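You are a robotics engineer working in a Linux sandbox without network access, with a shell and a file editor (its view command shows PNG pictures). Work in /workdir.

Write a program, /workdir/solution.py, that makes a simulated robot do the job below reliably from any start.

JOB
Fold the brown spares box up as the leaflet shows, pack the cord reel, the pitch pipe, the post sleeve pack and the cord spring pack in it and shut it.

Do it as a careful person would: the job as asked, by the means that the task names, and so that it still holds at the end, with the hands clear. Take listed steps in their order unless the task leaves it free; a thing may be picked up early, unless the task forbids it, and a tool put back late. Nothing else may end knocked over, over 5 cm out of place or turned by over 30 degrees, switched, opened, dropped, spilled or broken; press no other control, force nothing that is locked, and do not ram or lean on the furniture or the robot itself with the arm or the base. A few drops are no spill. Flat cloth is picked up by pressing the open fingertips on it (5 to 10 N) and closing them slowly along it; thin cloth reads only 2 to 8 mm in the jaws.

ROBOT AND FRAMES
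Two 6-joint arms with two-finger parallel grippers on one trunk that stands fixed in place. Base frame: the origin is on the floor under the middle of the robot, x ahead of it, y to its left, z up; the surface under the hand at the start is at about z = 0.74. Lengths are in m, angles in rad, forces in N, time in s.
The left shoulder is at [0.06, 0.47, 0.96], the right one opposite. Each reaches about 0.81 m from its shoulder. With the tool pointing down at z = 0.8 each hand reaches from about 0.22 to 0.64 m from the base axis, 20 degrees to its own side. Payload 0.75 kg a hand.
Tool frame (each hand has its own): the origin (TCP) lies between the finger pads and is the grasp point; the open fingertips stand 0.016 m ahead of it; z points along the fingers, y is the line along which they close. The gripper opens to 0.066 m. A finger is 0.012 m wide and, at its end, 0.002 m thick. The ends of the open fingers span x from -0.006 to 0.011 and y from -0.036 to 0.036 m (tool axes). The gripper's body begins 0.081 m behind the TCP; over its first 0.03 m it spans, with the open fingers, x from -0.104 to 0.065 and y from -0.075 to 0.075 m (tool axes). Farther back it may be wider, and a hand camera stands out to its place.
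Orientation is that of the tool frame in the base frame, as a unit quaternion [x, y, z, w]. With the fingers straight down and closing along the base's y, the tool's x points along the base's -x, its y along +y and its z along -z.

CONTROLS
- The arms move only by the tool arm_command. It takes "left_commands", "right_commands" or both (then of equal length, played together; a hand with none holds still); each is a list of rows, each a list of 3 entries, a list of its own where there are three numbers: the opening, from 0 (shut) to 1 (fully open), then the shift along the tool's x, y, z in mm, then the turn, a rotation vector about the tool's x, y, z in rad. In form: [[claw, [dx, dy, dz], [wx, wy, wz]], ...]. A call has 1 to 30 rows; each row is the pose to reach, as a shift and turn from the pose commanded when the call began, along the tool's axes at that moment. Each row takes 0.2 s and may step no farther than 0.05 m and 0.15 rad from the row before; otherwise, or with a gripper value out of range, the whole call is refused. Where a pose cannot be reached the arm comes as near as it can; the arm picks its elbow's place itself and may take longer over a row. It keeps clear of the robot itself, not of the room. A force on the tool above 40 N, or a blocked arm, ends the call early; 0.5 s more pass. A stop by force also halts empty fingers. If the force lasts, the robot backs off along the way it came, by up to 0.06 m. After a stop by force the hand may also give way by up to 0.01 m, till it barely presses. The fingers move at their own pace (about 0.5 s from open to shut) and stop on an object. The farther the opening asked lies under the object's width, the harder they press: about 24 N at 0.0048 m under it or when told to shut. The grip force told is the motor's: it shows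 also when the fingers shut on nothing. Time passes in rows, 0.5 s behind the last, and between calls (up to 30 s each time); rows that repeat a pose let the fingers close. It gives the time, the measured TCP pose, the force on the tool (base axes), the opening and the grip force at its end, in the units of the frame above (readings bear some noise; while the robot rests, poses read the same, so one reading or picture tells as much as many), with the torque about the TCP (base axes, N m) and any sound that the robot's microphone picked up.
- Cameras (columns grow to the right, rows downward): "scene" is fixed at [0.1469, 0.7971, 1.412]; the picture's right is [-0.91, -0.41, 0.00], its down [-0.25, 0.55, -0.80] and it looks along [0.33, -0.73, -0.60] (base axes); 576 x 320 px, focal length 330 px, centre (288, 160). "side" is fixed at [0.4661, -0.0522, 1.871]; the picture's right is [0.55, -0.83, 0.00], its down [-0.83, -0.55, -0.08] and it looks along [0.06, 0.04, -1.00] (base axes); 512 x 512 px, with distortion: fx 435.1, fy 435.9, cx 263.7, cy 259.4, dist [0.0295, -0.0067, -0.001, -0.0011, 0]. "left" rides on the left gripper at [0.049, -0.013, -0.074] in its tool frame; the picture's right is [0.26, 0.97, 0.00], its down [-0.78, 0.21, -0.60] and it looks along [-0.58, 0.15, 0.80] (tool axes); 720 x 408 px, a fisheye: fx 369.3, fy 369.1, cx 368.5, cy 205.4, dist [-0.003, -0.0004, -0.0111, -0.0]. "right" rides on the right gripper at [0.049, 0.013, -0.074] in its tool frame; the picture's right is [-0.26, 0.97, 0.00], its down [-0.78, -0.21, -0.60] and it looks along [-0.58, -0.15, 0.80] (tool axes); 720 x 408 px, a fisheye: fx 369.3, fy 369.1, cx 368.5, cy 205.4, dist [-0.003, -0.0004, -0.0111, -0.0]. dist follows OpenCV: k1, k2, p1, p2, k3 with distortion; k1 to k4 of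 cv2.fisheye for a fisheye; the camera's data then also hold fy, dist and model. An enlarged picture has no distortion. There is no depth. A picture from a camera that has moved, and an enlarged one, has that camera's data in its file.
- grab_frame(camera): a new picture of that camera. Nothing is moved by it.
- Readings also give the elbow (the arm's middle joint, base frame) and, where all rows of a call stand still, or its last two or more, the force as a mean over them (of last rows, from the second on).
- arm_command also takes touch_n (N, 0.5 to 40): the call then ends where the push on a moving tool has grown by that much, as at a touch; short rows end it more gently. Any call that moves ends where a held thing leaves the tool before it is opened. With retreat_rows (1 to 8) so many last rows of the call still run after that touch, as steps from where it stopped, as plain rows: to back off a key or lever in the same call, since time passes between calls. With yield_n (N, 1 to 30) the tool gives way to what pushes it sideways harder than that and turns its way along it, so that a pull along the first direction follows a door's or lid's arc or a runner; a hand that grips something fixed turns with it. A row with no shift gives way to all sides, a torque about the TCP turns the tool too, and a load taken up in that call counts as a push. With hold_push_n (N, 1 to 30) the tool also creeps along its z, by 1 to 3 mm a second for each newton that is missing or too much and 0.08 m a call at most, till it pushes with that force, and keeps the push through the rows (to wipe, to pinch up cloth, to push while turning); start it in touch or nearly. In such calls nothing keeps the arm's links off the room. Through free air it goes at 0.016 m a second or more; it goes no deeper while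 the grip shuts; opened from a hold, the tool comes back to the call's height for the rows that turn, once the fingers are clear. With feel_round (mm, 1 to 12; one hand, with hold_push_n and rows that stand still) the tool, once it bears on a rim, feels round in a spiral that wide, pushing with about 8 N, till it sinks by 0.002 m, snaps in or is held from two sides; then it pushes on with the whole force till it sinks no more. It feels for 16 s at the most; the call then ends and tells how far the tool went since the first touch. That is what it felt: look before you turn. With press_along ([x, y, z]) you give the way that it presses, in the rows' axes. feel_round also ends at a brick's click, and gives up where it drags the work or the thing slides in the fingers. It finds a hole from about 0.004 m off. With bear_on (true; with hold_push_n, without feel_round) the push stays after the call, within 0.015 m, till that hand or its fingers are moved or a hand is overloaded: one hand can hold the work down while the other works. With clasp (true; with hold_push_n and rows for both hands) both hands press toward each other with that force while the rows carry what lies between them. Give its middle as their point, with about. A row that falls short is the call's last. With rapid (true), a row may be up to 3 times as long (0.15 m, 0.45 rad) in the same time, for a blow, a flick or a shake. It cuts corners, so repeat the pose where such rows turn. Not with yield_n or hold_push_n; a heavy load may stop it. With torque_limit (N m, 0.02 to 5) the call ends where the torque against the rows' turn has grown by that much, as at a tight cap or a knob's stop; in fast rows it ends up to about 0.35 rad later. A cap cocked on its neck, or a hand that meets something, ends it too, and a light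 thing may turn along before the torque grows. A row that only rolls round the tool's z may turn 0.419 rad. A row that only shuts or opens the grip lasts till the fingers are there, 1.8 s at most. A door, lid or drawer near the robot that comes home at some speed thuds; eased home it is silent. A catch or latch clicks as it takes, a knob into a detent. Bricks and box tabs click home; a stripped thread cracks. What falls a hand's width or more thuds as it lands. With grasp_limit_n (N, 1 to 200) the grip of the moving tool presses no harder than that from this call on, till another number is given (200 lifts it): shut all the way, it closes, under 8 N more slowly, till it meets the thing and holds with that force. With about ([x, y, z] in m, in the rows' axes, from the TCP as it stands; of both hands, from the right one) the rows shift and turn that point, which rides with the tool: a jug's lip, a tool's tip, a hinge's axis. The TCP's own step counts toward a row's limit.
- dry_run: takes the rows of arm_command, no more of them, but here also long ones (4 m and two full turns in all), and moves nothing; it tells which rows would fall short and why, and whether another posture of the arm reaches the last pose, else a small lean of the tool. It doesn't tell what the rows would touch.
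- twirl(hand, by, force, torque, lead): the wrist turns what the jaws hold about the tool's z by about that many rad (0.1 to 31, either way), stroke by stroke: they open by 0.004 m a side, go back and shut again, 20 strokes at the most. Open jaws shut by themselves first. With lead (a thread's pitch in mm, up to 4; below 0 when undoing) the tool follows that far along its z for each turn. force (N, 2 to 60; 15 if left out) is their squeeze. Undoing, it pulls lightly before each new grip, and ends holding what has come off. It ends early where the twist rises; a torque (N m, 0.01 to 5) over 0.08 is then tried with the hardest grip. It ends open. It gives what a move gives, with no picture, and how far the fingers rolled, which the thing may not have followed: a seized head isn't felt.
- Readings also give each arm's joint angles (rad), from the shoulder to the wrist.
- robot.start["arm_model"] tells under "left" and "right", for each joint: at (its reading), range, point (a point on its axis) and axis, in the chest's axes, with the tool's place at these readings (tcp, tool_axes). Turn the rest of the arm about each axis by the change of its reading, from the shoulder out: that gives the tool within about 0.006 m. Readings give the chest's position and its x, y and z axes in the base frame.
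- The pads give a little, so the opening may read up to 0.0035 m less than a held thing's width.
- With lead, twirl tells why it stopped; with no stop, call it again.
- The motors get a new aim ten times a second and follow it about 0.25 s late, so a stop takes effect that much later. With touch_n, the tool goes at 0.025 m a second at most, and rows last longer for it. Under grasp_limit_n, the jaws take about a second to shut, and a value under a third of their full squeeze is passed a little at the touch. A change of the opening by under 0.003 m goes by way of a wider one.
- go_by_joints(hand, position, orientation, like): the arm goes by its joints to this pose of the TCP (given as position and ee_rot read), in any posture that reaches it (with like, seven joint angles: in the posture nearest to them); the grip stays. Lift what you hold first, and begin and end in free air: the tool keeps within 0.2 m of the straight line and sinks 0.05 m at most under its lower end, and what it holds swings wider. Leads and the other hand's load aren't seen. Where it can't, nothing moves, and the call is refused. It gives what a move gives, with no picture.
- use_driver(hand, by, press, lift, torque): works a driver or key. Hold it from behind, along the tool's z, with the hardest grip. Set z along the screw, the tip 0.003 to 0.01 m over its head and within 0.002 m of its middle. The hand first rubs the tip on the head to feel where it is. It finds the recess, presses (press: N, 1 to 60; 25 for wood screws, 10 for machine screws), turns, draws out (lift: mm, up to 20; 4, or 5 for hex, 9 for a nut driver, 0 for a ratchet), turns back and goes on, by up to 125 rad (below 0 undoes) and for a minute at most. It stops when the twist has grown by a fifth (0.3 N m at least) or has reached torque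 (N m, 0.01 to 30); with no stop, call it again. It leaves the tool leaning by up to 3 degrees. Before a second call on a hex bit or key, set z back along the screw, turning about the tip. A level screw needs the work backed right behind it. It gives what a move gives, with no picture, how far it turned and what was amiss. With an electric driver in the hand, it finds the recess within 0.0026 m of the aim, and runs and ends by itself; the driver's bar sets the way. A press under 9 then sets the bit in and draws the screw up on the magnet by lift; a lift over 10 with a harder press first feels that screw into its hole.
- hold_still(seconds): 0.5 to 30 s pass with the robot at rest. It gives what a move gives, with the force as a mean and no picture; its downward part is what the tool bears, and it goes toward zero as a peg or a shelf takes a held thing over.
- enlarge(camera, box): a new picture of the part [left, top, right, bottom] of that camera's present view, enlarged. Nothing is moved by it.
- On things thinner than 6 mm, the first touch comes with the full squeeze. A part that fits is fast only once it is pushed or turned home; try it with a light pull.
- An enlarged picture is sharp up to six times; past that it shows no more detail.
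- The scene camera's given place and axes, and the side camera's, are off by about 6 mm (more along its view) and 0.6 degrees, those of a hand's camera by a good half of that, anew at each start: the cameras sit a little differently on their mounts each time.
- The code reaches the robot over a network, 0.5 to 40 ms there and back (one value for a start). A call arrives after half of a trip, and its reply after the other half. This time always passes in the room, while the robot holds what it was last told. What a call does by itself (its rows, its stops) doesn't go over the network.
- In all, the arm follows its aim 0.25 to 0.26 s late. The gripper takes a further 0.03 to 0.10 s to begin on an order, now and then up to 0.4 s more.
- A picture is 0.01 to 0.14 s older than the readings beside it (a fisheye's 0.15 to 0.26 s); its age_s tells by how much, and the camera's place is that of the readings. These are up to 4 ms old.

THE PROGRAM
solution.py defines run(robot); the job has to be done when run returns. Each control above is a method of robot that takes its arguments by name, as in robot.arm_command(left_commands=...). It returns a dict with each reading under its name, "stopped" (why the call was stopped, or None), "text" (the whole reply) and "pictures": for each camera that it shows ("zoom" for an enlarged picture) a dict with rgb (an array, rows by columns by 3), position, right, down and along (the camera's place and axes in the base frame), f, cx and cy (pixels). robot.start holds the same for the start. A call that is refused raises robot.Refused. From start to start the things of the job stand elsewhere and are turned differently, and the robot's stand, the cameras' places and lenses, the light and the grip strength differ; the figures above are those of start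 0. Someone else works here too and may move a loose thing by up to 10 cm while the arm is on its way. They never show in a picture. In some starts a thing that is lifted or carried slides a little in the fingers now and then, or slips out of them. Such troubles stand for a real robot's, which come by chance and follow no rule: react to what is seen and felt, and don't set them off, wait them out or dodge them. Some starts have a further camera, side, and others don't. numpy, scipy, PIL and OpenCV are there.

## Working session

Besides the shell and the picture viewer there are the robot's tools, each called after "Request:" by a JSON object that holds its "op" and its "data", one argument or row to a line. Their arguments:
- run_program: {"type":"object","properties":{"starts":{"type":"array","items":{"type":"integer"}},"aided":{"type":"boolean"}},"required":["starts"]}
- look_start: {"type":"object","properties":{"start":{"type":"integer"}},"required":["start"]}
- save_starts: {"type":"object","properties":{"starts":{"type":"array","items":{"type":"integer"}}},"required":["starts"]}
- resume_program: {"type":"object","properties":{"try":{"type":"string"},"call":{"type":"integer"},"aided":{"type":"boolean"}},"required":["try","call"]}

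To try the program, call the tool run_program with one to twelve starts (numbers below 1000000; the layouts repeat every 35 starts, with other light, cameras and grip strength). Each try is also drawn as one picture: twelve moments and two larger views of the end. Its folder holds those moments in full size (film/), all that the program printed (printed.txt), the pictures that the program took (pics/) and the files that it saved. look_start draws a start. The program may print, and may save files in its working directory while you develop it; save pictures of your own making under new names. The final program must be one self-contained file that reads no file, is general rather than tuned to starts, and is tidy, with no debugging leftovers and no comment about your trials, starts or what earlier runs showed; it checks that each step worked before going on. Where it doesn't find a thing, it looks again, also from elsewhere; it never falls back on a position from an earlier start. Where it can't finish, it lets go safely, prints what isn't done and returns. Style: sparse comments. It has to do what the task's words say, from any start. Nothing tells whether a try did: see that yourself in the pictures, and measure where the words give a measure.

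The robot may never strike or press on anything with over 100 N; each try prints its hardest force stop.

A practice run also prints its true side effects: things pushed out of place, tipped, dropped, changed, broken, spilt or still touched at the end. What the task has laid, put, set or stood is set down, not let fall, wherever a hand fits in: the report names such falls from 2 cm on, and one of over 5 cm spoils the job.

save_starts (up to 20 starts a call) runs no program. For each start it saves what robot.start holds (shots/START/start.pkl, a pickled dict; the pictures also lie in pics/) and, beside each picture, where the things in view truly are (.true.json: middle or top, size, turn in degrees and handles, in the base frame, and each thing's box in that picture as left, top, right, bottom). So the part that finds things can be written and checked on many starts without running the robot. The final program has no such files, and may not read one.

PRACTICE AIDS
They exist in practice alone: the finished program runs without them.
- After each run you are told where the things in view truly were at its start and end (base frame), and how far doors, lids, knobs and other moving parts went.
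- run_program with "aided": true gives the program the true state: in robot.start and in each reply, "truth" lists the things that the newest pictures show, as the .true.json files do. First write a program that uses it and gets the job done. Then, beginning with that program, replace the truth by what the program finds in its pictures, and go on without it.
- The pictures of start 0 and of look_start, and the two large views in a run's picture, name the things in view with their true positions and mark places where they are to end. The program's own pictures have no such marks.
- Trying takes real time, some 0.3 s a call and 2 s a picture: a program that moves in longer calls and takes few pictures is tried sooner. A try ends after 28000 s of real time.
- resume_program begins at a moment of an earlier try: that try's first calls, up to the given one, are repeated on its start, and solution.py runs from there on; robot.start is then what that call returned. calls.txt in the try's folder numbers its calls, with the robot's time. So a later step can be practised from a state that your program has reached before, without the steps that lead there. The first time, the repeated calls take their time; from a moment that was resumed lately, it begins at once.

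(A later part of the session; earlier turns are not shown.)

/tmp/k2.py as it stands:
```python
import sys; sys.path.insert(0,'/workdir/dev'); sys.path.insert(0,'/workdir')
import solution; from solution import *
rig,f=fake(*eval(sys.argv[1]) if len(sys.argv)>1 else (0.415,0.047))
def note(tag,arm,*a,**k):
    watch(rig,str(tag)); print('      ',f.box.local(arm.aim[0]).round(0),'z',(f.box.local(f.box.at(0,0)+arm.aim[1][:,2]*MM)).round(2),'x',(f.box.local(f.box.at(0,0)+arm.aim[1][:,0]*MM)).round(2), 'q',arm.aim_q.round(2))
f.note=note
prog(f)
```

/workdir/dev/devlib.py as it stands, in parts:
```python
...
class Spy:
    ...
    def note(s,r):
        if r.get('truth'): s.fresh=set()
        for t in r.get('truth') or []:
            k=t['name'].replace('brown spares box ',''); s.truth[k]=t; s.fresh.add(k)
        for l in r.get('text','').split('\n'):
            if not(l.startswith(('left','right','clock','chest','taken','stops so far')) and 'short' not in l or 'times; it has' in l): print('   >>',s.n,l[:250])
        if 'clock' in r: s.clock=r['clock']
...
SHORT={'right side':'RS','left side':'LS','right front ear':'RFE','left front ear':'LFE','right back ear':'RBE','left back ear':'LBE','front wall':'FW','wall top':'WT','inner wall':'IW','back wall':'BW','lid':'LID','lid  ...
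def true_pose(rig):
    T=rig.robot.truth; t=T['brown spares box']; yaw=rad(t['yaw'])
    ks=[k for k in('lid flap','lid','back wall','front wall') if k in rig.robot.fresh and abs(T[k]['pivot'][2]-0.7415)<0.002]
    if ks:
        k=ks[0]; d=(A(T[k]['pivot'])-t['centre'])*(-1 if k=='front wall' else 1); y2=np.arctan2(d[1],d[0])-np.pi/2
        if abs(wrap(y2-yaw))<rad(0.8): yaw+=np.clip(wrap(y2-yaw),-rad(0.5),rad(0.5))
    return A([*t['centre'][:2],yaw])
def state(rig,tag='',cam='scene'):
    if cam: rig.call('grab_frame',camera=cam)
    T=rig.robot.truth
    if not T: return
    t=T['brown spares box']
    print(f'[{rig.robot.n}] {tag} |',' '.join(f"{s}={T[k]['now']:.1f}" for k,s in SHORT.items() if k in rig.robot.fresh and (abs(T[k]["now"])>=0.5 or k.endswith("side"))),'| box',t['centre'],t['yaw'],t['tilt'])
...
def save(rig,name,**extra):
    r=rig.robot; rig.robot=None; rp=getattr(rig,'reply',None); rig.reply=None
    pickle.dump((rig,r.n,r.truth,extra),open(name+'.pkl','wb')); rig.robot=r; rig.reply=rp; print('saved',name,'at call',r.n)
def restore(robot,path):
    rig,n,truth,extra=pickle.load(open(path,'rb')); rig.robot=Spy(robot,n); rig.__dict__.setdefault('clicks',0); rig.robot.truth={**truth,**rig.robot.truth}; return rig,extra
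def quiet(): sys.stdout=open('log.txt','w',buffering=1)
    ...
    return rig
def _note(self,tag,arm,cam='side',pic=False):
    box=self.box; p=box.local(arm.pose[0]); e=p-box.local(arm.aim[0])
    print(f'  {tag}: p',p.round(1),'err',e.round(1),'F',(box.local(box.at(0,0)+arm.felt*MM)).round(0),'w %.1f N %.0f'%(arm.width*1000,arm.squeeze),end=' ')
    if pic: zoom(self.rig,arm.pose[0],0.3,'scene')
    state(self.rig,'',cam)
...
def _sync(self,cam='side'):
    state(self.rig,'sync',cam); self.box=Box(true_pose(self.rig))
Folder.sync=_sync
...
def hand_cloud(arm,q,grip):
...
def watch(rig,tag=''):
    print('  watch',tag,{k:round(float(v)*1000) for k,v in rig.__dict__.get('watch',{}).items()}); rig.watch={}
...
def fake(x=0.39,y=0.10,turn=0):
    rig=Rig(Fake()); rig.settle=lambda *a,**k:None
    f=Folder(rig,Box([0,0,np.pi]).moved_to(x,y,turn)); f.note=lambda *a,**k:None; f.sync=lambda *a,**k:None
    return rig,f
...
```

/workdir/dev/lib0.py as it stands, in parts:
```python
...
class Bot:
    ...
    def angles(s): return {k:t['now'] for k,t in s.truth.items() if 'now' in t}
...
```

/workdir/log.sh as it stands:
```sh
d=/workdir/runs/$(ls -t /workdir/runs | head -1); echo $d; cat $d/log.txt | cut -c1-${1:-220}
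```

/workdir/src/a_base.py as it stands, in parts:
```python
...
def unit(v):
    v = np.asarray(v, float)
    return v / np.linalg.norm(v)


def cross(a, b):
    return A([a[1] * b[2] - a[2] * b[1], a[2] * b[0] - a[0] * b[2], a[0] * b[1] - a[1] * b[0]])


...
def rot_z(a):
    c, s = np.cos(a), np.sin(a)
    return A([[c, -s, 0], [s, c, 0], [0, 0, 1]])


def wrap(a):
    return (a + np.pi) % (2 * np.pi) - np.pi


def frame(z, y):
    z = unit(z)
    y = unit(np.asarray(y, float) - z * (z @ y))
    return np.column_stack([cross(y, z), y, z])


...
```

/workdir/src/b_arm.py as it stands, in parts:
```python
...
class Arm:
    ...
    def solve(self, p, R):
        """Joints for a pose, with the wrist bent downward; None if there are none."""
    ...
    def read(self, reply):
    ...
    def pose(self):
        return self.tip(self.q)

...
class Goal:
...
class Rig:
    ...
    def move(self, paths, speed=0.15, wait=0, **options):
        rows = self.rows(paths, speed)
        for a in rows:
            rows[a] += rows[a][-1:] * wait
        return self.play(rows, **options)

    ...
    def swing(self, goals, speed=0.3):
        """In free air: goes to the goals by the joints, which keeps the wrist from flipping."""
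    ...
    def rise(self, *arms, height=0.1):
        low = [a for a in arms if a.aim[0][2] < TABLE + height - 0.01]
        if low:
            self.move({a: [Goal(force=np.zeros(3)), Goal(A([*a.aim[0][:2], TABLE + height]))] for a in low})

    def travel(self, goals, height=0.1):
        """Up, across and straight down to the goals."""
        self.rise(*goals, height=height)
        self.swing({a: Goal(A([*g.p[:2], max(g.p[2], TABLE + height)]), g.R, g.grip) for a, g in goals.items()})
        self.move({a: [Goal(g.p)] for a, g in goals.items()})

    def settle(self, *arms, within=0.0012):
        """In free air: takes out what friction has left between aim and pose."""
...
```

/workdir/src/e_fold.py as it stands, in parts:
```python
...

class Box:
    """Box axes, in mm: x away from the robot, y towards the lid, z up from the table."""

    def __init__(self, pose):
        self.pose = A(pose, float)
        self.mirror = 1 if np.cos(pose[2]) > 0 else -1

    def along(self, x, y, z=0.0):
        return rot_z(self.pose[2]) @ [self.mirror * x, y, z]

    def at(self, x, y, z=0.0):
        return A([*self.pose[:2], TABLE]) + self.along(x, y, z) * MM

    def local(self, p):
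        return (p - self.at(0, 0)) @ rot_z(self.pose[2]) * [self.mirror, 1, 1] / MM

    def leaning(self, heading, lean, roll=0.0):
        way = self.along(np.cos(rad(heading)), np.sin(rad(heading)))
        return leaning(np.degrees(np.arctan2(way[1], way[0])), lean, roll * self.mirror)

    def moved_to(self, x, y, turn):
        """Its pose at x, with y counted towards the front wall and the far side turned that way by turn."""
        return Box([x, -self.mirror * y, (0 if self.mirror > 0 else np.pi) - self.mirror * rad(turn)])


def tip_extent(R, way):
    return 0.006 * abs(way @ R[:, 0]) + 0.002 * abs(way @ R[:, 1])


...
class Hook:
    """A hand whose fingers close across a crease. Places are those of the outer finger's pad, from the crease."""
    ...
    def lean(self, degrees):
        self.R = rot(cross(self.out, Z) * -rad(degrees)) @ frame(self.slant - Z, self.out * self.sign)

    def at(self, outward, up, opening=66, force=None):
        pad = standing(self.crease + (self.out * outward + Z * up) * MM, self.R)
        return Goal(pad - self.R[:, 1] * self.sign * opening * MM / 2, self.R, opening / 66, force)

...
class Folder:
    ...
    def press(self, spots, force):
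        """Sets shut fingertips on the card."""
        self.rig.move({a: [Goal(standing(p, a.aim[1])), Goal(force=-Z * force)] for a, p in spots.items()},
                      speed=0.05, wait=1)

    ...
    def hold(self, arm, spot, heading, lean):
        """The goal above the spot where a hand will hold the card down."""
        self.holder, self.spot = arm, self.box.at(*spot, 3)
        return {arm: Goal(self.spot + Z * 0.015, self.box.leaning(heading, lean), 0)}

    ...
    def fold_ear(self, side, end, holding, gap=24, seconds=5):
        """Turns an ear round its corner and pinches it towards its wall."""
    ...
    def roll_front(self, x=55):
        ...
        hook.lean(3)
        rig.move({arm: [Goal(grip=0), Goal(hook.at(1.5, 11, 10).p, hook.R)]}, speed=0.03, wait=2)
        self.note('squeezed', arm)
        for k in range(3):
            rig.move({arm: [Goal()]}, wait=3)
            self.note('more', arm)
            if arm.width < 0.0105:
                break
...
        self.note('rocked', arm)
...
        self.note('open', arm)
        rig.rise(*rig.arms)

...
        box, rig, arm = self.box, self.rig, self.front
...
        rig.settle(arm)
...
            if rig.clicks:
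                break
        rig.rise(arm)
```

Request:
{"op": "resume_program", "data": {
  "try": "043_start5",
  "call": 173,
  "aided": true
}}

```text
start 5: the program ran to its end; ended at 258 s after 41 calls; force stops 0; side effects: none; picture: runs/050_start5/film.png
truly, at the start (base frame, m): brown spares box middle [0.419, 0.119, 0.741], turned -172.0 degrees; cord reel middle [0.348, 0.378, 0.751], turned 176.0 degrees; brown spares box inside top [0.419, 0.117, 0.743], turned -172.0 degrees; pitch pipe middle [0.539, 0.362, 0.749], turned -23.0 degrees; post sleeve pack middle [0.317, -0.304, 0.75], turned -81.0 degrees; cord spring pack middle [0.388, -0.306, 0.749], turned -107.0 degrees; brown spares box right lid wing middle [0.34, -0.117, 0.741], turned to 0.0 degrees (shut 90.0, open 0.0); brown spares box right back ear middle [0.314, -0.009, 0.741], turned to 0.0 degrees (shut 90.0, open 0.0); brown spares box lid middle [0.45, -0.098, 0.741], turned to 0.0 degrees (shut 90.0, open 0.0); brown spares box back wall middle [0.435, 0.008, 0.741], turned to -0.0 degrees (shut 90.0, open 0.0); brown spares box front wall middle [0.403, 0.23, 0.741], turned to -0.0 degrees (shut 90.0, open 0.0); brown spares box wall top middle [0.398, 0.259, 0.741], turned to -0.0 degrees (shut 90.0, open 0.0); brown spares box right front ear middle [0.282, 0.213, 0.741], turned to -0.0 degrees (shut 90.0, open 0.0); brown spares box inner wall middle [0.394, 0.287, 0.741], turned to -0.0 degrees (shut 90.0, open 0.0); brown spares box lid flap middle [0.465, -0.199, 0.741], turned to 0.0 degrees (shut 90.0, open 0.0); brown spares box right side middle [0.298, 0.102, 0.741], turned to 0.0 degrees (shut 90.0, open 0.0)
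truly, at the end (base frame, m): brown spares box middle [0.422, 0.049, 0.741], turned -180.0 degrees; cord reel middle [0.348, 0.378, 0.751], turned 176.0 degrees; brown spares box inside top [0.422, 0.047, 0.743], turned -180.0 degrees; pitch pipe middle [0.539, 0.362, 0.749], turned -23.0 degrees; post sleeve pack middle [0.302, -0.305, 0.75], turned -68.0 degrees; cord spring pack middle [0.391, -0.332, 0.749], turned -91.0 degrees; brown spares box wall top middle [0.422, 0.133, 0.793], turned to 79.3 degrees (shut 90.0, open 0.0); brown spares box left front ear middle [0.489, 0.133, 0.767], turned to 89.6 degrees (shut 90.0, open 0.0); brown spares box left side middle [0.518, 0.049, 0.767], turned to 90.5 degrees (shut 90.0, open 0.0); brown spares box inner wall middle [0.422, 0.129, 0.769], turned to 99.7 degrees (shut 90.0, open 0.0); brown spares box front wall middle [0.422, 0.136, 0.767], turned to 89.5 degrees (shut 90.0, open 0.0); brown spares box left back ear middle [0.525, -0.062, 0.767], turned to -13.7 degrees (shut 90.0, open 0.0); brown spares box right front ear middle [0.355, 0.132, 0.767], turned to 89.6 degrees (shut 90.0, open 0.0); brown spares box back wall middle [0.422, -0.063, 0.742], turned to 0.0 degrees (shut 90.0, open 0.0); brown spares box right side middle [0.326, 0.049, 0.767], turned to 90.2 degrees (shut 90.0, open 0.0); brown spares box left lid wing middle [0.534, -0.173, 0.742], turned to 0.4 degrees (shut 90.0, open 0.0)
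truly, parts that move: brown spares box right lid wing turns from 90 (shut) to 0 (open) degrees: 0 at the start, 0 to 0 on the way, 0 at the end; brown spares box right back ear turns from 90 (shut) to 0 (open) degrees: 0 at the start, -34.8 to 0 on the way, -34.8 at the end; brown spares box lid turns from 90 (shut) to 0 (open) degrees: 0 at the start, 0 to 0 on the way, 0 at the end; brown spares box back wall turns from 90 (shut) to 0 (open) degrees: -0 at the start, -0 to 1.1 on the way, 0 at the end; brown spares box front wall turns from 90 (shut) to 0 (open) degrees: -0 at the start, -0 to 90.6 on the way, 89.5 at the end; brown spares box wall top turns from 90 (shut) to 0 (open) degrees: -0 at the start, -0 to 98.2 on the way, 79.3 at the end; brown spares box right front ear turns from 90 (shut) to 0 (open) degrees: -0 at the start, -0 to 92.5 on the way, 89.6 at the end; brown spares box inner wall turns from 90 (shut) to 0 (open) degrees: -0 at the start, -0 to 109.6 on the way, 99.7 at the end
```

```bash
cd /workdir; ./log.sh | tail -n +8
```

```text
  155: p [ 56.  -72.5  10.1] err [ 1.   1.  -1.1] F [-8. -6.  5.] w 31.2 N 2 [195]  | RS=90.3 LS=91.1 RFE=90.3 LFE=91.9 LBE=-13.7 FW=90.4 WT=97.4 IW=57.5 | box [0.423, 0.046, 0.741] -179.0 0
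  squeezed: p [ 55.3 -82.7  10.5] err [ 0.3  0.4 -0.9] F [ 8.  6. -0.] w 9.7 N 17 [198]  | RS=90.2 LS=90.7 RFE=89.6 LFE=89.6 LBE=-13.7 FW=89.8 WT=69.5 IW=109.0 | box [0.422, 0.048, 0.741] -179.0 0
  more: p [ 55.4 -83.2  10.4] err [ 0.4 -0.1 -1. ] F [ 7.  7. -2.] w 8.8 N 15 [200]  | RS=90.2 LS=90.7 RFE=89.6 LFE=89.6 LBE=-13.7 FW=90.0 WT=70.5 IW=109.6 | box [0.422, 0.048, 0.742] -179.0 0
  rocked: p [ 56.5 -84.7  10.7] err [ 1.5 -1.6 -0.7] F [-10. -11.   3.] w 8.8 N 15 [202]  | RS=90.2 LS=90.8 RFE=89.9 LFE=89.9 LBE=-13.7 FW=90.4 WT=78.3 IW=102.1 | box [0.422, 0.049, 0.742] -180.0 0
  eased 12: p [ 56.1 -84.4   9.8] err [ 1.1 -1.3 -1.6] F [-3. -2.  9.] w 9.0 N 15 [204]  | RS=90.2 LS=90.8 RFE=89.9 LFE=89.9 LBE=-13.7 FW=90.4 WT=79.1 IW=101.4 | box [0.422, 0.049, 0.741] -180.0 0
  eased 8: p [ 56.2 -84.4   9.8] err [ 1.2 -1.3 -1.6] F [-3. -2. 10.] w 9.0 N 15 [206]  | RS=90.2 LS=90.8 RFE=89.9 LFE=89.9 LBE=-13.7 FW=90.4 WT=79.2 IW=101.2 | box [0.422, 0.049, 0.741] -180.0 0
  eased 5: p [ 56.2 -84.4   9.7] err [ 1.2 -1.3 -1.7] F [-2. -2.  9.] w 9.0 N 15 [209]  | RS=90.2 LS=90.7 RFE=89.9 LFE=89.9 LBE=-13.7 FW=90.4 WT=79.3 IW=101.1 | box [0.422, 0.049, 0.741] -180.0 0
  open: p [ 55.5 -84.8   8.4] err [ 0.5 -2.2 -4.9] F [-2. -2. -0.] w 23.9 N 0 [211]  | RS=90.2 LS=90.5 RFE=89.6 LFE=89.6 LBE=-13.7 FW=89.5 WT=79.3 IW=99.7 | box [0.422, 0.049, 0.741] -180.0 0
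[214] sync | RS=90.2 LS=90.5 RFE=89.6 LFE=89.6 LBE=-13.7 FW=89.5 WT=79.3 IW=99.7 | box [0.422, 0.049, 0.741] -180.0 0
  watch  {'hands': 19, 'plat': 110, '-foot': -548, 'body z': 24, 'elbow': 80, 'q4': 61}
saved a at call 214
```

```bash
cd /workdir
python3 - <<'E'
p='/workdir/src/e_fold.py'; s=open(p).read()
old=s[s.index("        if not rig.clicks:\n            hook.lean(-4)"):]
new='''        hook.lean(-6)
        rig.move({arm: [Goal(R=hook.R), Goal(force=-Z * 6)]}, speed=0.03, wait=2)
        self.note('rocked', arm)
        rig.move({arm: [hook.at(8, 14, 24, 0 * Z)], self.back: [wall.at(12, 28, 24, 0 * Z)]}, wait=3)
        self.note('open', arm)
        rig.rise(*rig.arms)

    def press_tabs(self):
        box, rig, arm = self.box, self.rig, self.front
        top = box.at(0, -81, 54)
        hook = Hook(arm, top, box.along(1, 0), 0 * Z, 0, 0)
        rig.travel({arm: Goal(top + Z * 0.012, hook.R, 0.6)})
        rig.settle(arm)
        for force in 6, 12, 18:
            rig.move({arm: [Goal(top, force=-Z * force)]}, speed=0.04, wait=3)
            self.note(f'press {force}', arm)
            if rig.clicks:
                break
        rig.rise(arm)
'''
s=s.replace(old,new); open(p,'w').write(s)
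E
cat > solution.py <<'E'
import sys; sys.path.insert(0,'/workdir/dev')
from devlib import *
def prog(f):
    rig=f.rig
    f.press_tabs(); f.sync(); watch(rig)
    f.fold_ear(1,1,f.hold(f.front,(0,-30),90,38)); f.sync(); watch(rig)
    f.fold_ear(-1,1,f.hold(f.front,(0,-30),90,38)); rig.rise(*rig.arms); f.sync(); watch(rig)
def run(robot):
    quiet(); rig,ex_=restore(robot,'/workdir/runs/050_start5/a.pkl')
    f=Folder(rig,Box(ex_['box']))
    prog(f); save(rig,'a',box=f.box.pose)
E
python3 /tmp/k2.py "(0.422,0.049)"
```

```text
  watch press 6 {'hands': 9000, 'plat': 135, '-foot': -429, 'body z': 142, 'elbow': 135, 'q4': 105}
       [ -0. -81.  54.] z [-0.  0. -1.] x [-0. -1.  0.] q [-0.76  0.68  1.39  0.    1.07  0.81]
  watch press 12 {'hands': 9000, 'plat': 135, '-foot': -429, 'body z': 142, 'elbow': 139, 'q4': 107}
       [ -0. -81.  54.] z [-0.  0. -1.] x [-0. -1.  0.] q [-0.76  0.68  1.39  0.    1.07  0.81]
  watch press 18 {'hands': 9000, 'plat': 135, '-foot': -429, 'body z': 142, 'elbow': 139, 'q4': 107}
       [ -0. -81.  54.] z [-0.  0. -1.] x [-0. -1.  0.] q [-0.76  0.68  1.39  0.    1.07  0.81]
  watch  {'hands': 9000, 'plat': 135, '-foot': -429, 'body z': 142, 'elbow': 135, 'q4': 107}
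  watch 105 {'hands': 97, 'plat': 153, '-foot': -572, 'body z': 27, 'elbow': 114, 'q4': 60}
       [22. 76. 12.] z [-0.   -0.62 -0.78] x [-0.   -0.78  0.62] q [0.67 0.84 1.44 0.97 0.63 1.5 ]
  watch back {'hands': 9000, 'plat': 167, '-foot': -544, 'body z': 27, 'elbow': 138, 'q4': 63}
       [ 79. 145.  12.] z [-0.   -0.62 -0.78] x [-0.   -0.78  0.62] q [0.49 0.87 1.38 0.92 0.77 1.41]
  watch pinch {'hands': 81, 'plat': 167, '-foot': -551, 'body z': 27, 'elbow': 97, 'q4': 76}
       [86. 47. 12.] z [-0.   -0.62 -0.78] x [-0.   -0.78  0.62] q [0.64 1.06 0.97 0.76 0.82 1.76]
  watch  {'hands': 89, 'plat': 167, '-foot': -548, 'body z': 27, 'elbow': 105, 'q4': 77}
  watch 105 {'hands': 97, 'plat': 60, '-foot': -505, 'body z': 27, 'elbow': 140, 'q4': 45}
       [-22.  76.  12.] z [-0.   -0.62 -0.78] x [-0.   -0.78  0.62] q [0.73 0.76 1.62 1.1  0.55 1.39]
  watch back {'hands': 9000, 'plat': 88, '-foot': -466, 'body z': 27, 'elbow': 168, 'q4': 50}
       [-80. 145.  12.] z [-0.   -0.62 -0.78] x [-0.   -0.78  0.62] q [0.7  0.59 2.02 1.46 0.5  0.94]
  watch pinch {'hands': 81, 'plat': 80, '-foot': -466, 'body z': 27, 'elbow': 174, 'q4': 43}
       [-87.  47.  12.] z [-0.   -0.62 -0.78] x [-0.   -0.78  0.62] q [0.88 0.71 1.74 1.25 0.43 1.35]
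  watch  {'hands': 89, 'plat': 83, '-foot': -466, 'body z': 27, 'elbow': 167, 'q4': 44}
```

Request:
{"op": "resume_program", "data": {
  "try": "050_start5",
  "call": 214,
  "aided": true
}}

```text
start 5: the program ran to its end; ended at 314 s after 35 calls; force stops 0; side effects: none; picture: runs/051_start5/film.png
truly, at the start (base frame, m): brown spares box middle [0.419, 0.119, 0.741], turned -172.0 degrees; cord reel middle [0.348, 0.378, 0.751], turned 176.0 degrees; brown spares box inside top [0.419, 0.117, 0.743], turned -172.0 degrees; pitch pipe middle [0.539, 0.362, 0.749], turned -23.0 degrees; post sleeve pack middle [0.317, -0.304, 0.75], turned -81.0 degrees; cord spring pack middle [0.388, -0.306, 0.749], turned -107.0 degrees; brown spares box right lid wing middle [0.34, -0.117, 0.741], turned to 0.0 degrees (shut 90.0, open 0.0); brown spares box right back ear middle [0.314, -0.009, 0.741], turned to 0.0 degrees (shut 90.0, open 0.0); brown spares box lid middle [0.45, -0.098, 0.741], turned to 0.0 degrees (shut 90.0, open 0.0); brown spares box back wall middle [0.435, 0.008, 0.741], turned to -0.0 degrees (shut 90.0, open 0.0); brown spares box front wall middle [0.403, 0.23, 0.741], turned to -0.0 degrees (shut 90.0, open 0.0); brown spares box wall top middle [0.398, 0.259, 0.741], turned to -0.0 degrees (shut 90.0, open 0.0); brown spares box right front ear middle [0.282, 0.213, 0.741], turned to -0.0 degrees (shut 90.0, open 0.0); brown spares box inner wall middle [0.394, 0.287, 0.741], turned to -0.0 degrees (shut 90.0, open 0.0); brown spares box lid flap middle [0.465, -0.199, 0.741], turned to 0.0 degrees (shut 90.0, open 0.0); brown spares box right side middle [0.298, 0.102, 0.741], turned to 0.0 degrees (shut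 90.0, open 0.0)
truly, at the end (base frame, m): brown spares box middle [0.432, 0.067, 0.742], turned 174.0 degrees; cord reel middle [0.348, 0.378, 0.751], turned 176.0 degrees; brown spares box inside top [0.432, 0.065, 0.743], turned 174.0 degrees; pitch pipe middle [0.539, 0.362, 0.749], turned -23.0 degrees; post sleeve pack middle [0.302, -0.305, 0.75], turned -68.0 degrees; cord spring pack middle [0.391, -0.332, 0.749], turned -91.0 degrees; brown spares box wall top middle [0.441, 0.15, 0.792], turned to 94.0 degrees (shut 90.0, open 0.0); brown spares box right back ear middle [0.34, -0.031, 0.767], turned to 33.4 degrees (shut 90.0, open 0.0); brown spares box inner wall middle [0.441, 0.146, 0.767], turned to 85.2 degrees (shut 90.0, open 0.0); brown spares box front wall middle [0.441, 0.153, 0.767], turned to 89.5 degrees (shut 90.0, open 0.0); brown spares box right side middle [0.336, 0.077, 0.767], turned to 90.8 degrees (shut 90.0, open 0.0); brown spares box right front ear middle [0.375, 0.157, 0.767], turned to 89.6 degrees (shut 90.0, open 0.0); brown spares box left front ear middle [0.508, 0.142, 0.767], turned to 89.6 degrees (shut 90.0, open 0.0); brown spares box left side middle [0.528, 0.056, 0.767], turned to 90.4 degrees (shut 90.0, open 0.0); brown spares box right lid wing middle [0.296, -0.142, 0.742], turned to 0.3 degrees (shut 90.0, open 0.0); brown spares box back wall middle [0.42, -0.045, 0.742], turned to -0.0 degrees (shut 90.0, open 0.0)
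truly, parts that move: brown spares box right lid wing turns from 90 (shut) to 0 (open) degrees: 0 at the start, 0 to 0.3 on the way, 0.3 at the end; brown spares box right back ear turns from 90 (shut) to 0 (open) degrees: 0 at the start, -34.8 to 89.4 on the way, 33.4 at the end; brown spares box lid turns from 90 (shut) to 0 (open) degrees: 0 at the start, 0 to 0 on the way, -0 at the end; brown spares box back wall turns from 90 (shut) to 0 (open) degrees: -0 at the start, -0.1 to 1.1 on the way, -0 at the end; brown spares box front wall turns from 90 (shut) to 0 (open) degrees: -0 at the start, -0 to 90.6 on the way, 89.5 at the end; brown spares box wall top turns from 90 (shut) to 0 (open) degrees: -0 at the start, -0 to 98.2 on the way, 94 at the end; brown spares box right front ear turns from 90 (shut) to 0 (open) degrees: -0 at the start, -0 to 92.5 on the way, 89.6 at the end; brown spares box inner wall turns from 90 (shut) to 0 (open) degrees: -0 at the start, -0 to 109.6 on the way, 85.2 at the end
```

```bash
cd /workdir; ./log.sh
```

```text
/workdir/runs/051_start5
   >> 217 heard: click, click
  press 6: p [ -1.3 -81.4  54.9] err [-1.3 -0.4  0.9] F [-0. -0. 15.] w 39.5 N 0 [218]  | RS=90.2 LS=90.5 RFE=90.0 LFE=90.0 LBE=-13.7 FW=90.5 WT=85.1 IW=94.1 | box [0.422, 0.049, 0.741] -180.0 0
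[220] sync | RS=90.2 LS=90.5 RFE=89.6 LFE=89.6 LBE=-13.7 FW=89.5 WT=85.7 IW=93.5 | box [0.422, 0.049, 0.741] -180.0 0
  watch  {'hands': 2, 'plat': 177, '-foot': -516, 'body z': 130, 'elbow': 99, 'q4': 107}
  105: p [19.5 76.6 10.7] err [-2.   0.3 -1. ] F [-7.  7.  3.] w 65.7 N 0 [226]  | RS=90.2 LS=90.5 RFE=90.9 LFE=90.9 RBE=-34.7 LBE=105.0 FW=90.6 WT=94.0 IW=85.2 | box [0.424, 0.047, 0.741] -180.0 0
  back: p [ 76.  143.6  10.7] err [-3.5 -1.7 -1. ] F [-10.   5.   3.] w 49.8 N 0 [228]  | LS=90.5 RFE=90.9 LFE=90.9 LBE=52.4 FW=90.6 WT=94.0 IW=85.2 | box [0.424, 0.047, 0.741] -180.0 0
  pinch: p [86.5 48.1 10.3] err [ 0.   0.8 -1.5] F [-4.  5.  2.] w 23.9 N 1 [231]  | RS=90.2 LS=90.4 RFE=90.9 LFE=90.9 LBE=151.9 FW=90.6 WT=94.1 IW=85.2 | box [0.424, 0.047, 0.741] 180.0 0
[234] sync | RS=90.2 LS=90.4 RFE=90.9 LFE=90.9 LBE=88.6 FW=90.6 WT=94.1 IW=85.2 | box [0.424, 0.047, 0.741] 180.0 0
  watch  {'hands': 43, 'plat': 167, '-foot': -572, 'body z': 27, 'elbow': 81, 'q4': 60}
  105: p [-21.6  77.4  10.4] err [-0.1  1.1 -1.4] F [-7.  8.  3.] w 65.7 N 0 [240]  | RS=90.2 LS=90.4 RFE=89.6 LFE=89.6 RBE=89.4 LBE=88.4 FW=89.5 WT=94.1 IW=85.1 | box [0.423, 0.057, 0.741] 180.0 0
  back: p [-79.4 144.4  10.9] err [ 0.1 -0.9 -0.8] F [ 5. -3. -6.] w 49.7 N 0 [242]  | LS=90.4 RFE=89.6 LFE=89.6 RBE=44.1 FW=89.5 WT=94.1 IW=85.1 | box [0.423, 0.057, 0.741] 180.0 0
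  pinch: p [-87.5  47.2   9.1] err [-1.  -0.1 -2.7] F [-4.  5.  2.] w 24.6 N 0 [245]  | RS=90.8 LS=90.4 RFE=89.6 LFE=89.6 RBE=33.4 LBE=88.3 FW=89.5 WT=94.0 IW=85.2 | box [0.433, 0.068, 0.741] 174.0 0
[249] sync | RS=90.8 LS=90.4 RFE=89.6 LFE=89.6 RBE=33.4 FW=89.5 WT=94.0 IW=85.2 | box [0.432, 0.067, 0.742] 174.0 0
  watch  {'hands': 81, 'plat': 62, '-foot': -505, 'body z': 27, 'elbow': 140, 'q4': 44}
saved a at call 249
```

```bash
cd /workdir
python3 - <<'E'
p='/workdir/src/e_fold.py'; s=open(p).read()
old=s[s.index("class Box:"):s.index("def tip_extent")]
new='''def mirrored(half):
    return half + [(-x, y) for x, y in half[::-1]]


# parent, a point of the crease, the way out from it, and the outline, all on the flat blank
PANELS = {
    'base': (None, None, None, mirrored([(96.5, -86.6), (96.5, 86.6)])),
    'front_wall': ('base', (0, -86.6), (0, -1), mirrored([(97.8, -137.5), (97.8, -86.6)])),
    'wall_top': ('front_wall', (0, -137.5), (0, -1), mirrored([(93.6, -144.3), (93.6, -137.5)])),
    'inner_wall': ('wall_top', (0, -144.3), (0, -1), mirrored([(90.7, -193.3), (93.3, -144.3)])),
    'back_wall': ('base', (0, 86.6), (0, 1), mirrored([(96.5, 86.6), (96.2, 137.5)])),
    'lid': ('back_wall', (0, 137.5), (0, 1), mirrored([(92, 137.5), (92, 300.5)])),
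    'flap': ('lid', (0, 300.5), (0, 1), mirrored([(86.6, 300.5), (75, 342.5)])),
}
SIDES = {1: 'far', -1: 'near'}
for _s, _name in SIDES.items():
    for _part, _parent, _crease, _out, _outline in (
            ('side', 'base', (96.5, 0), (1, 0), [(96.5, -83.3), (147.3, -83.3), (147.3, 83.3), (96.5, 83.3)]),
            ('front_ear', _name + '_side', (0, -83.3), (0, -1),
             [(99.7, -142.3), (135.4, -142.3), (145.3, -122.3), (145.3, -83.3), (99.7, -83.3)]),
            ('back_ear', _name + '_side', (0, 83.3), (0, 1),
             [(99.7, 83.3), (145.3, 83.3), (145.3, 121.5), (135.4, 141.2), (99.7, 141.2)]),
            ('wing', 'lid', (92, 0), (1, 0),
             [(92, 144), (100.1, 145.2), (109, 151.2), (117.2, 160.5), (134.5, 190.6), (134.5, 276.5), (92, 293.3)])):
        PANELS[f'{_name}_{_part}'] = (_parent, A(_crease) * [_s, 1], A(_out) * [_s, 1], (A(_outline) * [_s, 1])[::_s])


class Box:
    """Box axes, in mm: x towards the side that starts far from the robot, y towards the lid, z up from the table."""

    def __init__(self, pose, mirror=None, angles=None):
        self.pose = A(pose, float)
        self.mirror = mirror or (1 if np.cos(pose[2]) > 0 else -1)
        self.angles = dict(angles or {})

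    def along(self, x, y, z=0.0):
        return rot_z(self.pose[2]) @ [self.mirror * x, y, z]

    def at(self, x, y, z=0.0):
        return A([*self.pose[:2], TABLE]) + self.along(x, y, z) * MM

    def local(self, p):
        return (p - self.at(0, 0)) @ rot_z(self.pose[2]) * [self.mirror, 1, 1] / MM

    def bent(self, **angles):
        return Box(self.pose, self.mirror, {**self.angles, **angles})

    def placing(self, panel):
        """The matrix and shift that take points of the flat blank to the base frame."""
        parent, crease, out, _ = PANELS[panel]
        if parent is None:
            return rot_z(self.pose[2]) * [self.mirror, 1, 1] * MM, self.at(0, 0)
        M, shift = self.placing(parent)
        turn, crease = rot(A([out[1], -out[0], 0]) * rad(self.angles.get(panel, 0))), A([*crease, 1.5])
        return M @ turn, shift + M @ (crease - turn @ crease)

    def on(self, panel, x, y, z=1.5):
        M, shift = self.placing(panel)
        return M @ [x, y, z] + shift

    def way(self, panel, x, y, z=0.0):
        return unit(self.placing(panel)[0] @ [x, y, z])

    def leaning(self, heading, lean, roll=0.0):
        way = self.along(np.cos(rad(heading)), np.sin(rad(heading)))
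        return leaning(np.degrees(np.arctan2(way[1], way[0])), lean, roll * self.mirror)

    def moved_to(self, x, y, turn):
        """Its pose at x, with y counted towards the front wall and the far side turned that way by turn."""
        return Box([x, -self.mirror * y, (0 if self.mirror > 0 else np.pi) - self.mirror * rad(turn)], self.mirror, self.angles)


def easier_roll(arm, path):
    """Of the two ways to hold the jaws, the sign that leaves the wrist more room along path(sign)."""
    def strain(sign):
        joints = [arm.solve(g.p, g.R) for g in path(sign)]
        if any(q is None for q in joints) or np.abs(np.diff(joints, axis=0)).max(initial=0) > 2.5:
            return 9
        return max(abs(q[5]) for q in joints)
    return min((1, -1), key=strain)


'''
s=s.replace(old,new)
s+='''
    def take_side(self):
        """The front hand takes the far side between its jaws, pointing to the lid, and bears down on it."""
        box, rig, arm = self.box, self.rig, self.front
        wall = Hook(arm, box.at(96.5, -20), box.along(1, 0), box.along(0, 0.9), 0, 0)
        rig.travel({arm: wall.at(17, 26, 34)})
        rig.settle(arm)
        rig.move({arm: [wall.at(1.5, 26, 0)]}, wait=3)
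        self.grasp = arm.aim
        self.note('side taken', arm)

    def raise_lid(self, x=40):
        """Tips the tray to get a finger under the flap, then pushes the lid over till the back wall stands."""
        box, rig, arm = self.box, self.rig, self.back
        hook = Hook(arm, box.at(x, 86.6), box.along(0, 1), 0 * Z, 45, 256)

        def tipped(degrees, force=0):
            edge, turn = box.at(-98, 0), rot(cross(box.along(1, 0), Z) * rad(degrees))
            return Goal(edge + turn @ (self.grasp[0] - edge), turn @ self.grasp[1], force=-Z * force)

        def behind(wall, lid, y, lean, clear=0):
            hook.lean(lean)
            return Goal(box.bent(back_wall=wall, lid=lid).on('lid', x, y, -3 - clear), hook.R, 0, 0 * Z)

        rig.travel({arm: hook.at(272, 22, 0)})
        rig.move({self.front: [tipped(8), tipped(16)]}, speed=0.06, wait=1)
        self.note('tipped', self.front, pic=True)
        rig.move({arm: [hook.at(246, 20, 0), hook.at(241, 42, 0)]}, speed=0.06)
        rig.move({arm: [behind(10, 6, 329, 45, 12), behind(18, 12, 329, 45, 8)], self.front: [tipped(8), tipped(0, 5)]}, speed=0.06)
        self.note('under', arm, pic=True)
        rig.move({arm: [behind(28, 19, 328, 45, 3), behind(40, 26, 320, 48), behind(52, 30, 290, 52)]}, speed=0.1)
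        self.note('steep', arm)
        rig.move({arm: [behind(66, 32, 255, 56), behind(80, 33, 230, 58), behind(91, 33, 215, 58)]}, speed=0.1, wait=15)
        self.note('up', arm, pic=True)
        rig.move({arm: [behind(70, 22, 235, 58), behind(50, 10, 270, 58), behind(40, 5, 300, 58), behind(36, 4, 385, 50)]})
        self.note('rest', arm, pic=True)
        self.box = box.bent(back_wall=47, lid=12)

    def bend(self, panel, spot, pointing, stages, seconds, rest):
        """Pinches a panel of the raised lid and turns it about its crease through the stages (hinge angles)."""
        box, rig, arm = self.box, self.rig, self.back

        def holding(b, sign, grip=0, back=0):
            R = frame(b.way(panel, *pointing), b.way(panel, 0, 0, sign))
            return Goal(b.on(panel, *spot) - R[:, 2] * back * MM, R, grip)

        shapes = [box.bent(**stage) for stage in stages]
        final = box.bent(**{panel: rest})
        sign = easier_roll(arm, lambda sign: [holding(b, sign) for b in [box] + shapes])
        rig.swing({arm: holding(box, sign, 1, 75)})
        rig.move({arm: [holding(box, sign, 1)]})
        self.note('before', arm)
        rig.move({arm: [Goal(grip=0)]}, wait=4)
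        self.note('pinched', arm)
        rig.move({arm: [holding(b, sign) for b in shapes]}, speed=0.08, wait=int(seconds * 5))
        self.note('bent', arm, pic=True)
        rig.move({arm: [holding(b, sign) for b in shapes[-2::-1] if b.angles[panel] > rest + 10] + [holding(final, sign)]}, speed=0.1)
        rig.move({arm: [holding(final, sign, 0.4)]}, wait=2)
        rig.move({arm: [holding(final, sign, 0.4, 75)]})
        self.note('free', arm)
        self.box = final

    def bend_wing(self, side):
        wing = SIDES[side] + '_wing'
        self.bend(wing, (side * 119, 254), (-side * 0.2, -1), [{wing: a} for a in (25, 50, 75, 98)], 1, 48)

    def bend_flap(self):
        wall, lid = self.box.angles['back_wall'], self.box.angles['lid']
        stages = [dict(flap=a, back_wall=wall - low * 0.6, lid=lid - low * 0.4) for a, low in ((25, 3), (50, 8), (75, 14), (100, 22), (125, 28))]
        self.bend('flap', (-40, 316), (0.45, -1), stages, 4, 70)
'''
open(p,'w').write(s)
p='/workdir/dev/devlib.py'; s=open(p).read()
s=s.replace("state(self.rig,'sync',cam); self.box=Box(true_pose(self.rig))","""state(self.rig,'sync',cam); self.box=Box(true_pose(self.rig),self.box.mirror,{**self.box.angles,**true_angles(self.rig,self.box.mirror)})""")
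s+='''
def true_angles(rig,mirror,fresh=False):
    out={}
    for k,t in rig.robot.truth.items():
        if k in SHORT and (not fresh or k in rig.robot.fresh):
            n=k.replace('lid wing','wing').replace('lid flap','flap').replace('right','far' if mirror>0 else 'near').replace('left','near' if mirror>0 else 'far').replace(' ','_')
            out[n]=t['now']
    return out
def box_cloud(box,step=6):
    P={}
    for n,(_,_,_,o) in PANELS.items():
        o=A(o,np.float32); g=np.stack(np.meshgrid(np.arange(o[:,0].min(),o[:,0].max()+step,step),np.arange(o[:,1].min(),o[:,1].max()+step,step)),-1).reshape(-1,2)
        g=A([q for q in g if cv2.pointPolygonTest(o,(float(q[0]),float(q[1])),True)>-1.5]); M,t=box.placing(n)
        P[n]=np.c_[g,np.full(len(g),1.5)]@M.T+t
    return P
def near_box(rig,box):
    P=box_cloud(box); out=[]
    for a in rig.arms:
        C=hand_cloud(a,a.aim_q,a.grip)[36:]; T=cKDTree(C)
        d,n=min((T.query(p)[0].min(),n) for n,p in P.items()); out.append(f'{a.name}:{n} {d*1000:.0f}')
    return ' '.join(out)
TRAY={**{f'{s}_{p}':90 for s in('far','near') for p in('side','front_ear','back_ear')},'front_wall':90,'wall_top':90,'inner_wall':90}
'''
open(p,'w').write(s)
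E
cat > solution.py <<'E'
import sys; sys.path.insert(0,'/workdir/dev')
from devlib import *
def prog(f):
    rig=f.rig
    f.box=f.box.bent(**TRAY)
    f.fold_ear(-1,1,f.hold(f.front,(0,-15),90,22)); rig.rise(*rig.arms); f.sync(); watch(rig)
    f.drag_tray(f.box.moved_to(0.415,0.047,0)) if 0 else None
    f.take_side(); f.raise_lid(); f.sync(); watch(rig)
    if hasattr(rig.robot,'note'): save(rig,'b',box=f.box,grasp=f.grasp)
    f.bend_wing(1); f.sync(); f.bend_wing(-1); f.sync(); f.bend_flap(); f.sync(); watch(rig)
def run(robot):
    quiet(); rig,ex_=restore(robot,'/workdir/runs/051_start5/a.pkl')
    f=Folder(rig,Box(ex_['box']))
    prog(f); save(rig,'a',box=f.box,grasp=f.grasp)
E
python3 /tmp/k2.py "(0.432,0.067,6)"
```

```text
  watch 105 {'hands': 45, 'plat': 88, '-foot': -470, 'body z': 27, 'elbow': 143, 'q4': 54}
       [-21.  76.  12.] z [-0.   -0.62 -0.78] x [ 0.   -0.78  0.62] q [0.71 0.85 1.43 0.96 0.68 1.47]
  watch back {'hands': 60, 'plat': 118, '-foot': -474, 'body z': 27, 'elbow': 148, 'q4': 60}
       [-79. 145.  12.] z [-0.   -0.62 -0.78] x [ 0.   -0.78  0.62] q [0.66 0.66 1.86 1.22 0.6  1.08]
  watch pinch {'hands': 41, 'plat': 101, '-foot': -460, 'body z': 27, 'elbow': 160, 'q4': 55}
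       [-86.  47.  12.] z [-0.   -0.62 -0.78] x [ 0.   -0.78  0.62] q [0.85 0.77 1.6  1.09 0.55 1.41]
  watch  {'hands': 44, 'plat': 105, '-foot': -460, 'body z': 27, 'elbow': 149, 'q4': 55}
  watch side taken {'hands': 95, 'plat': 135, '-foot': -555, 'body z': 36, 'elbow': 136, 'q4': 74}
       [ 98. -20.  30.] z [-0.    0.67 -0.74] x [0.   0.74 0.67] q [-0.47  0.86  1.36 -0.98  0.74 -1.45]
  watch tipped {'hands': 9000, 'plat': 148, '-foot': -588, 'body z': 36, 'elbow': 141, 'q4': 47}
       [ 82. -20.  83.] z [ 0.2   0.67 -0.71] x [-0.18  0.74  0.64] q [-0.54  0.63  1.63 -1.14  0.47 -1.16]
  watch under {'hands': 9000, 'plat': 232, '-foot': -588, 'body z': 36, 'elbow': 136, 'q4': 52}
       [ 40. 307. 102.] z [-0.   -0.71 -0.71] x [-1.  0.  0.] q [ 0.18  0.63  1.55  0.91  1.1  -0.42]
  watch steep {'hands': 9000, 'plat': 254, '-foot': -555, 'body z': 36, 'elbow': 131, 'q4': 107}
       [ 40. 144. 192.] z [-0.   -0.79 -0.62] x [-1.  0.  0.] q [ 0.47  0.62  1.31  1.    1.07 -0.08]
  watch up {'hands': 82, 'plat': 249, '-foot': -555, 'body z': 36, 'elbow': 114, 'q4': 92}
       [ 40.  46. 119.] z [ 0.   -0.85 -0.53] x [-1.  0.  0.] q [ 0.62  0.88  1.14  1.19  0.92 -0.17]
  watch rest {'hands': 9000, 'plat': 253, '-foot': -555, 'body z': 36, 'elbow': 121, 'q4': 94}
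       [ 40. 320. 187.] z [-0.   -0.77 -0.64] x [-1.  0.  0.] q [ 0.13  0.51  1.51  0.93  1.28 -0.33]
  watch  {}Traceback (most recent call last):
  File "/tmp/k2.py", line 7, in <module>
    prog(f)
    ~~~~^^^
  File "/workdir/solution.py", line 10, in prog
    f.bend_wing(1); f.sync(); f.bend_wing(-1); f.sync(); f.bend_flap(); f.sync(); watch(rig)
    ~~~~~~~~~~~^^^
  File "<string>", line 854, in bend_wing
  File "<string>", line 839, in bend
  File "<string>", line 295, in swing
devlib.Failed: the right hand does not reach [ 0.588 -0.137  0.942]
```

```bash
cd /workdir; python3 - <<'E'
p='/workdir/src/e_fold.py'; s=open(p).read()
s=s.replace('''    def raise_lid(self''','''    def slide(self, to, force=5):
        """Moves the tray over the table by the side that the front hand holds."""
        box, (p, R) = self.box, self.grasp
        change = to.pose - box.pose
        change[2] = wrap(change[2])
        path = []
        for s in np.linspace(0, 1, 7)[1:]:
            turn = rot_z(change[2] * s)
            path.append(Goal(box.at(0, 0) + np.r_[change[:2] * s, 0] + turn @ (p - box.at(0, 0)), turn @ R, force=0 * Z))
        self.rig.move({self.front: path + [Goal(force=-Z * force)]}, speed=0.1, wait=1, carrying=True)
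        self.grasp, self.box = self.front.aim, Box(to.pose, box.mirror, box.angles)

    def raise_lid(self''')
s=s.replace("(-side * 0.2, -1), [{wing","(-side * 0.15, -1), [{wing")
open(p,'w').write(s)
E
sed -i 's/    f.drag_tray.*/    f.take_side(); f.slide(f.box.moved_to(0.405,0.047,0),0); f.sync()/; s/    f.take_side(); f.raise_lid(); f.sync(); watch(rig)/    f.raise_lid(); f.slide(f.box.moved_to(0.385,0.02,-10)); f.sync(); watch(rig)/' solution.py
cat > /tmp/k2.py <<'E'
import sys; sys.path.insert(0,'/workdir/dev'); sys.path.insert(0,'/workdir')
import solution; from solution import *
rig,f=fake(*eval(sys.argv[1]) if len(sys.argv)>1 else (0.415,0.047))
def note(tag,arm,*a,**k):
    w={k:round(float(v)*1000) for k,v in rig.__dict__.get('watch',{}).items()}; rig.watch={}
    print(f'{tag:10}',*[f'{k}={v}' for k,v in w.items()],'|',f.box.local(arm.aim[0]).round(0),'z',(f.box.local(f.box.at(0,0)+arm.aim[1][:,2]*MM)).round(2),'x',(f.box.local(f.box.at(0,0)+arm.aim[1][:,0]*MM)).round(1), 'q',arm.aim_q.round(1), near_box(rig,k['shape']) if 'shape' in k else '')
f.note=note
prog(f)
E
python3 - <<'E'
p='/workdir/src/e_fold.py'; s=open(p).read()
s=s.replace("self.note('before', arm)","self.note('before', arm, shape=box)").replace("self.note('bent', arm, pic=True)","self.note('bent', arm, pic=True, shape=shapes[-1])").replace("self.note('free', arm)","self.note('free', arm, shape=final)").replace("self.note('up', arm, pic=True)","self.note('up', arm, pic=True, shape=box.bent(back_wall=90, lid=33, flap=3))")
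open(p,'w').write(s)
p='/workdir/dev/devlib.py'; s=open(p).read()
s=s.replace("def _note(self,tag,arm,cam='side',pic=False):","def _note(self,tag,arm,cam='side',pic=False,shape=None):"); open(p,'w').write(s)
E
python3 /tmp/k2.py "(0.432,0.067,6)" | tail -n +9
```

```text
up         hands=82 plat=208 -foot=-540 body z=36 elbow=149 q4=77 | [ 40.  46. 119.] z [-0.   -0.85 -0.53] x [-1.  0.  0.] q [ 0.6  0.7  1.5  1.4  0.8 -0.4] left:far_side 3 right:lid 42
rest       hands=9000 plat=211 -foot=-540 body z=36 elbow=155 q4=79 | [ 40. 320. 187.] z [-0.   -0.77 -0.64] x [-1.  0.  0.] q [ 0.1  0.3  1.9  1.   1.2 -0.4] 
  watch  {'hands': 9000, 'plat': 232, '-foot': -539, 'body z': 36, 'elbow': 111, 'q4': 80}
before     hands=9000 plat=232 -foot=-535 body z=36 elbow=151 q4=103 | [119. 181. 139.] z [-0.15 -0.51 -0.85] x [-1.   0.1  0.1] q [0.4 0.5 1.6 0.6 1.  0.2] left:far_side 3 right:flap 10
pinched    hands=9000 plat=232 -foot=-535 body z=36 elbow=155 q4=103 | [119. 181. 139.] z [-0.15 -0.51 -0.85] x [-1.   0.1  0.1] q [0.4 0.5 1.6 0.6 1.  0.2] 
bent       hands=9000 plat=226 -foot=-535 body z=36 elbow=149 q4=88 | [ 88. 158. 152.] z [ 0.02 -0.38 -0.92] x [ 0.1  0.9 -0.4] q [ 0.6  0.4  1.6  0.4  0.9 -1.1] left:far_side 3 right:flap 5
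free       hands=9000 plat=230 -foot=-535 body z=36 elbow=143 q4=90 | [118. 195. 217.] z [-0.1  -0.41 -0.9 ] x [-0.7  0.7 -0.3] q [ 0.4  0.4  1.4  0.4  1.2 -0.4] left:far_side 3 right:flap 47
before     hands=9000 plat=51 -foot=-535 body z=36 elbow=151 q4=27 | [-119.  181.  139.] z [ 0.15 -0.51 -0.85] x [1.  0.1 0.1] q [ 1.1 -0.1  2.4  0.1  0.3 -1.9] left:far_side 3 right:flap 10
pinched    hands=9000 plat=67 -foot=-535 body z=36 elbow=238 q4=27 | [-119.  181.  139.] z [ 0.15 -0.51 -0.85] x [1.  0.1 0.1] q [ 1.1 -0.1  2.4  0.1  0.3 -1.9] 
bent       hands=9000 plat=69 -foot=-535 body z=36 elbow=206 q4=30 | [-88. 158. 152.] z [-0.02 -0.38 -0.92] x [-0.1  0.9 -0.4] q [ 0.9  0.1  2.1  0.3  0.7 -0.5] left:far_side 3 right:flap 4
free       hands=9000 plat=74 -foot=-535 body z=36 elbow=207 q4=51 | [-118.  195.  217.] z [ 0.1  -0.41 -0.9 ] x [ 0.7  0.7 -0.3] q [ 1.  -0.2  2.2  0.1  0.7 -1.1] left:far_side 3 right:flap 47
before     hands=9000 plat=116 -foot=-535 body z=36 elbow=218 q4=37 | [-40. 213. 192.] z [ 0.41 -0.47 -0.78] x [-0.9 -0.2 -0.4] q [ 0.9 -0.2  2.4 -0.5  0.4  1.6] left:far_side 3 right:flap 36
pinched    hands=9000 plat=133 -foot=-535 body z=36 elbow=235 q4=37 | [-40. 213. 192.] z [ 0.41 -0.47 -0.78] x [-0.9 -0.2 -0.4] q [ 0.9 -0.2  2.4 -0.5  0.4  1.6] 
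bent       hands=9000 plat=44 -foot=-535 body z=36 elbow=153 q4=54 | [-40. 256. 117.] z [ 0.41  0.83 -0.37] x [-0.9  0.4 -0.2] q [ 1.2  0.8  1.5 -0.7  1.9  1.2] left:far_side 3 right:flap 4
free       hands=9000 plat=53 -foot=-535 body z=36 elbow=109 q4=166 | [-71. 152. 244.] z [ 0.41  0.57 -0.71] x [-0.9  0.3 -0.3] q [ 1.2  0.6  1.1 -0.6  2.   1.2] left:far_side 3 right:flap 78
  watch  {}
```

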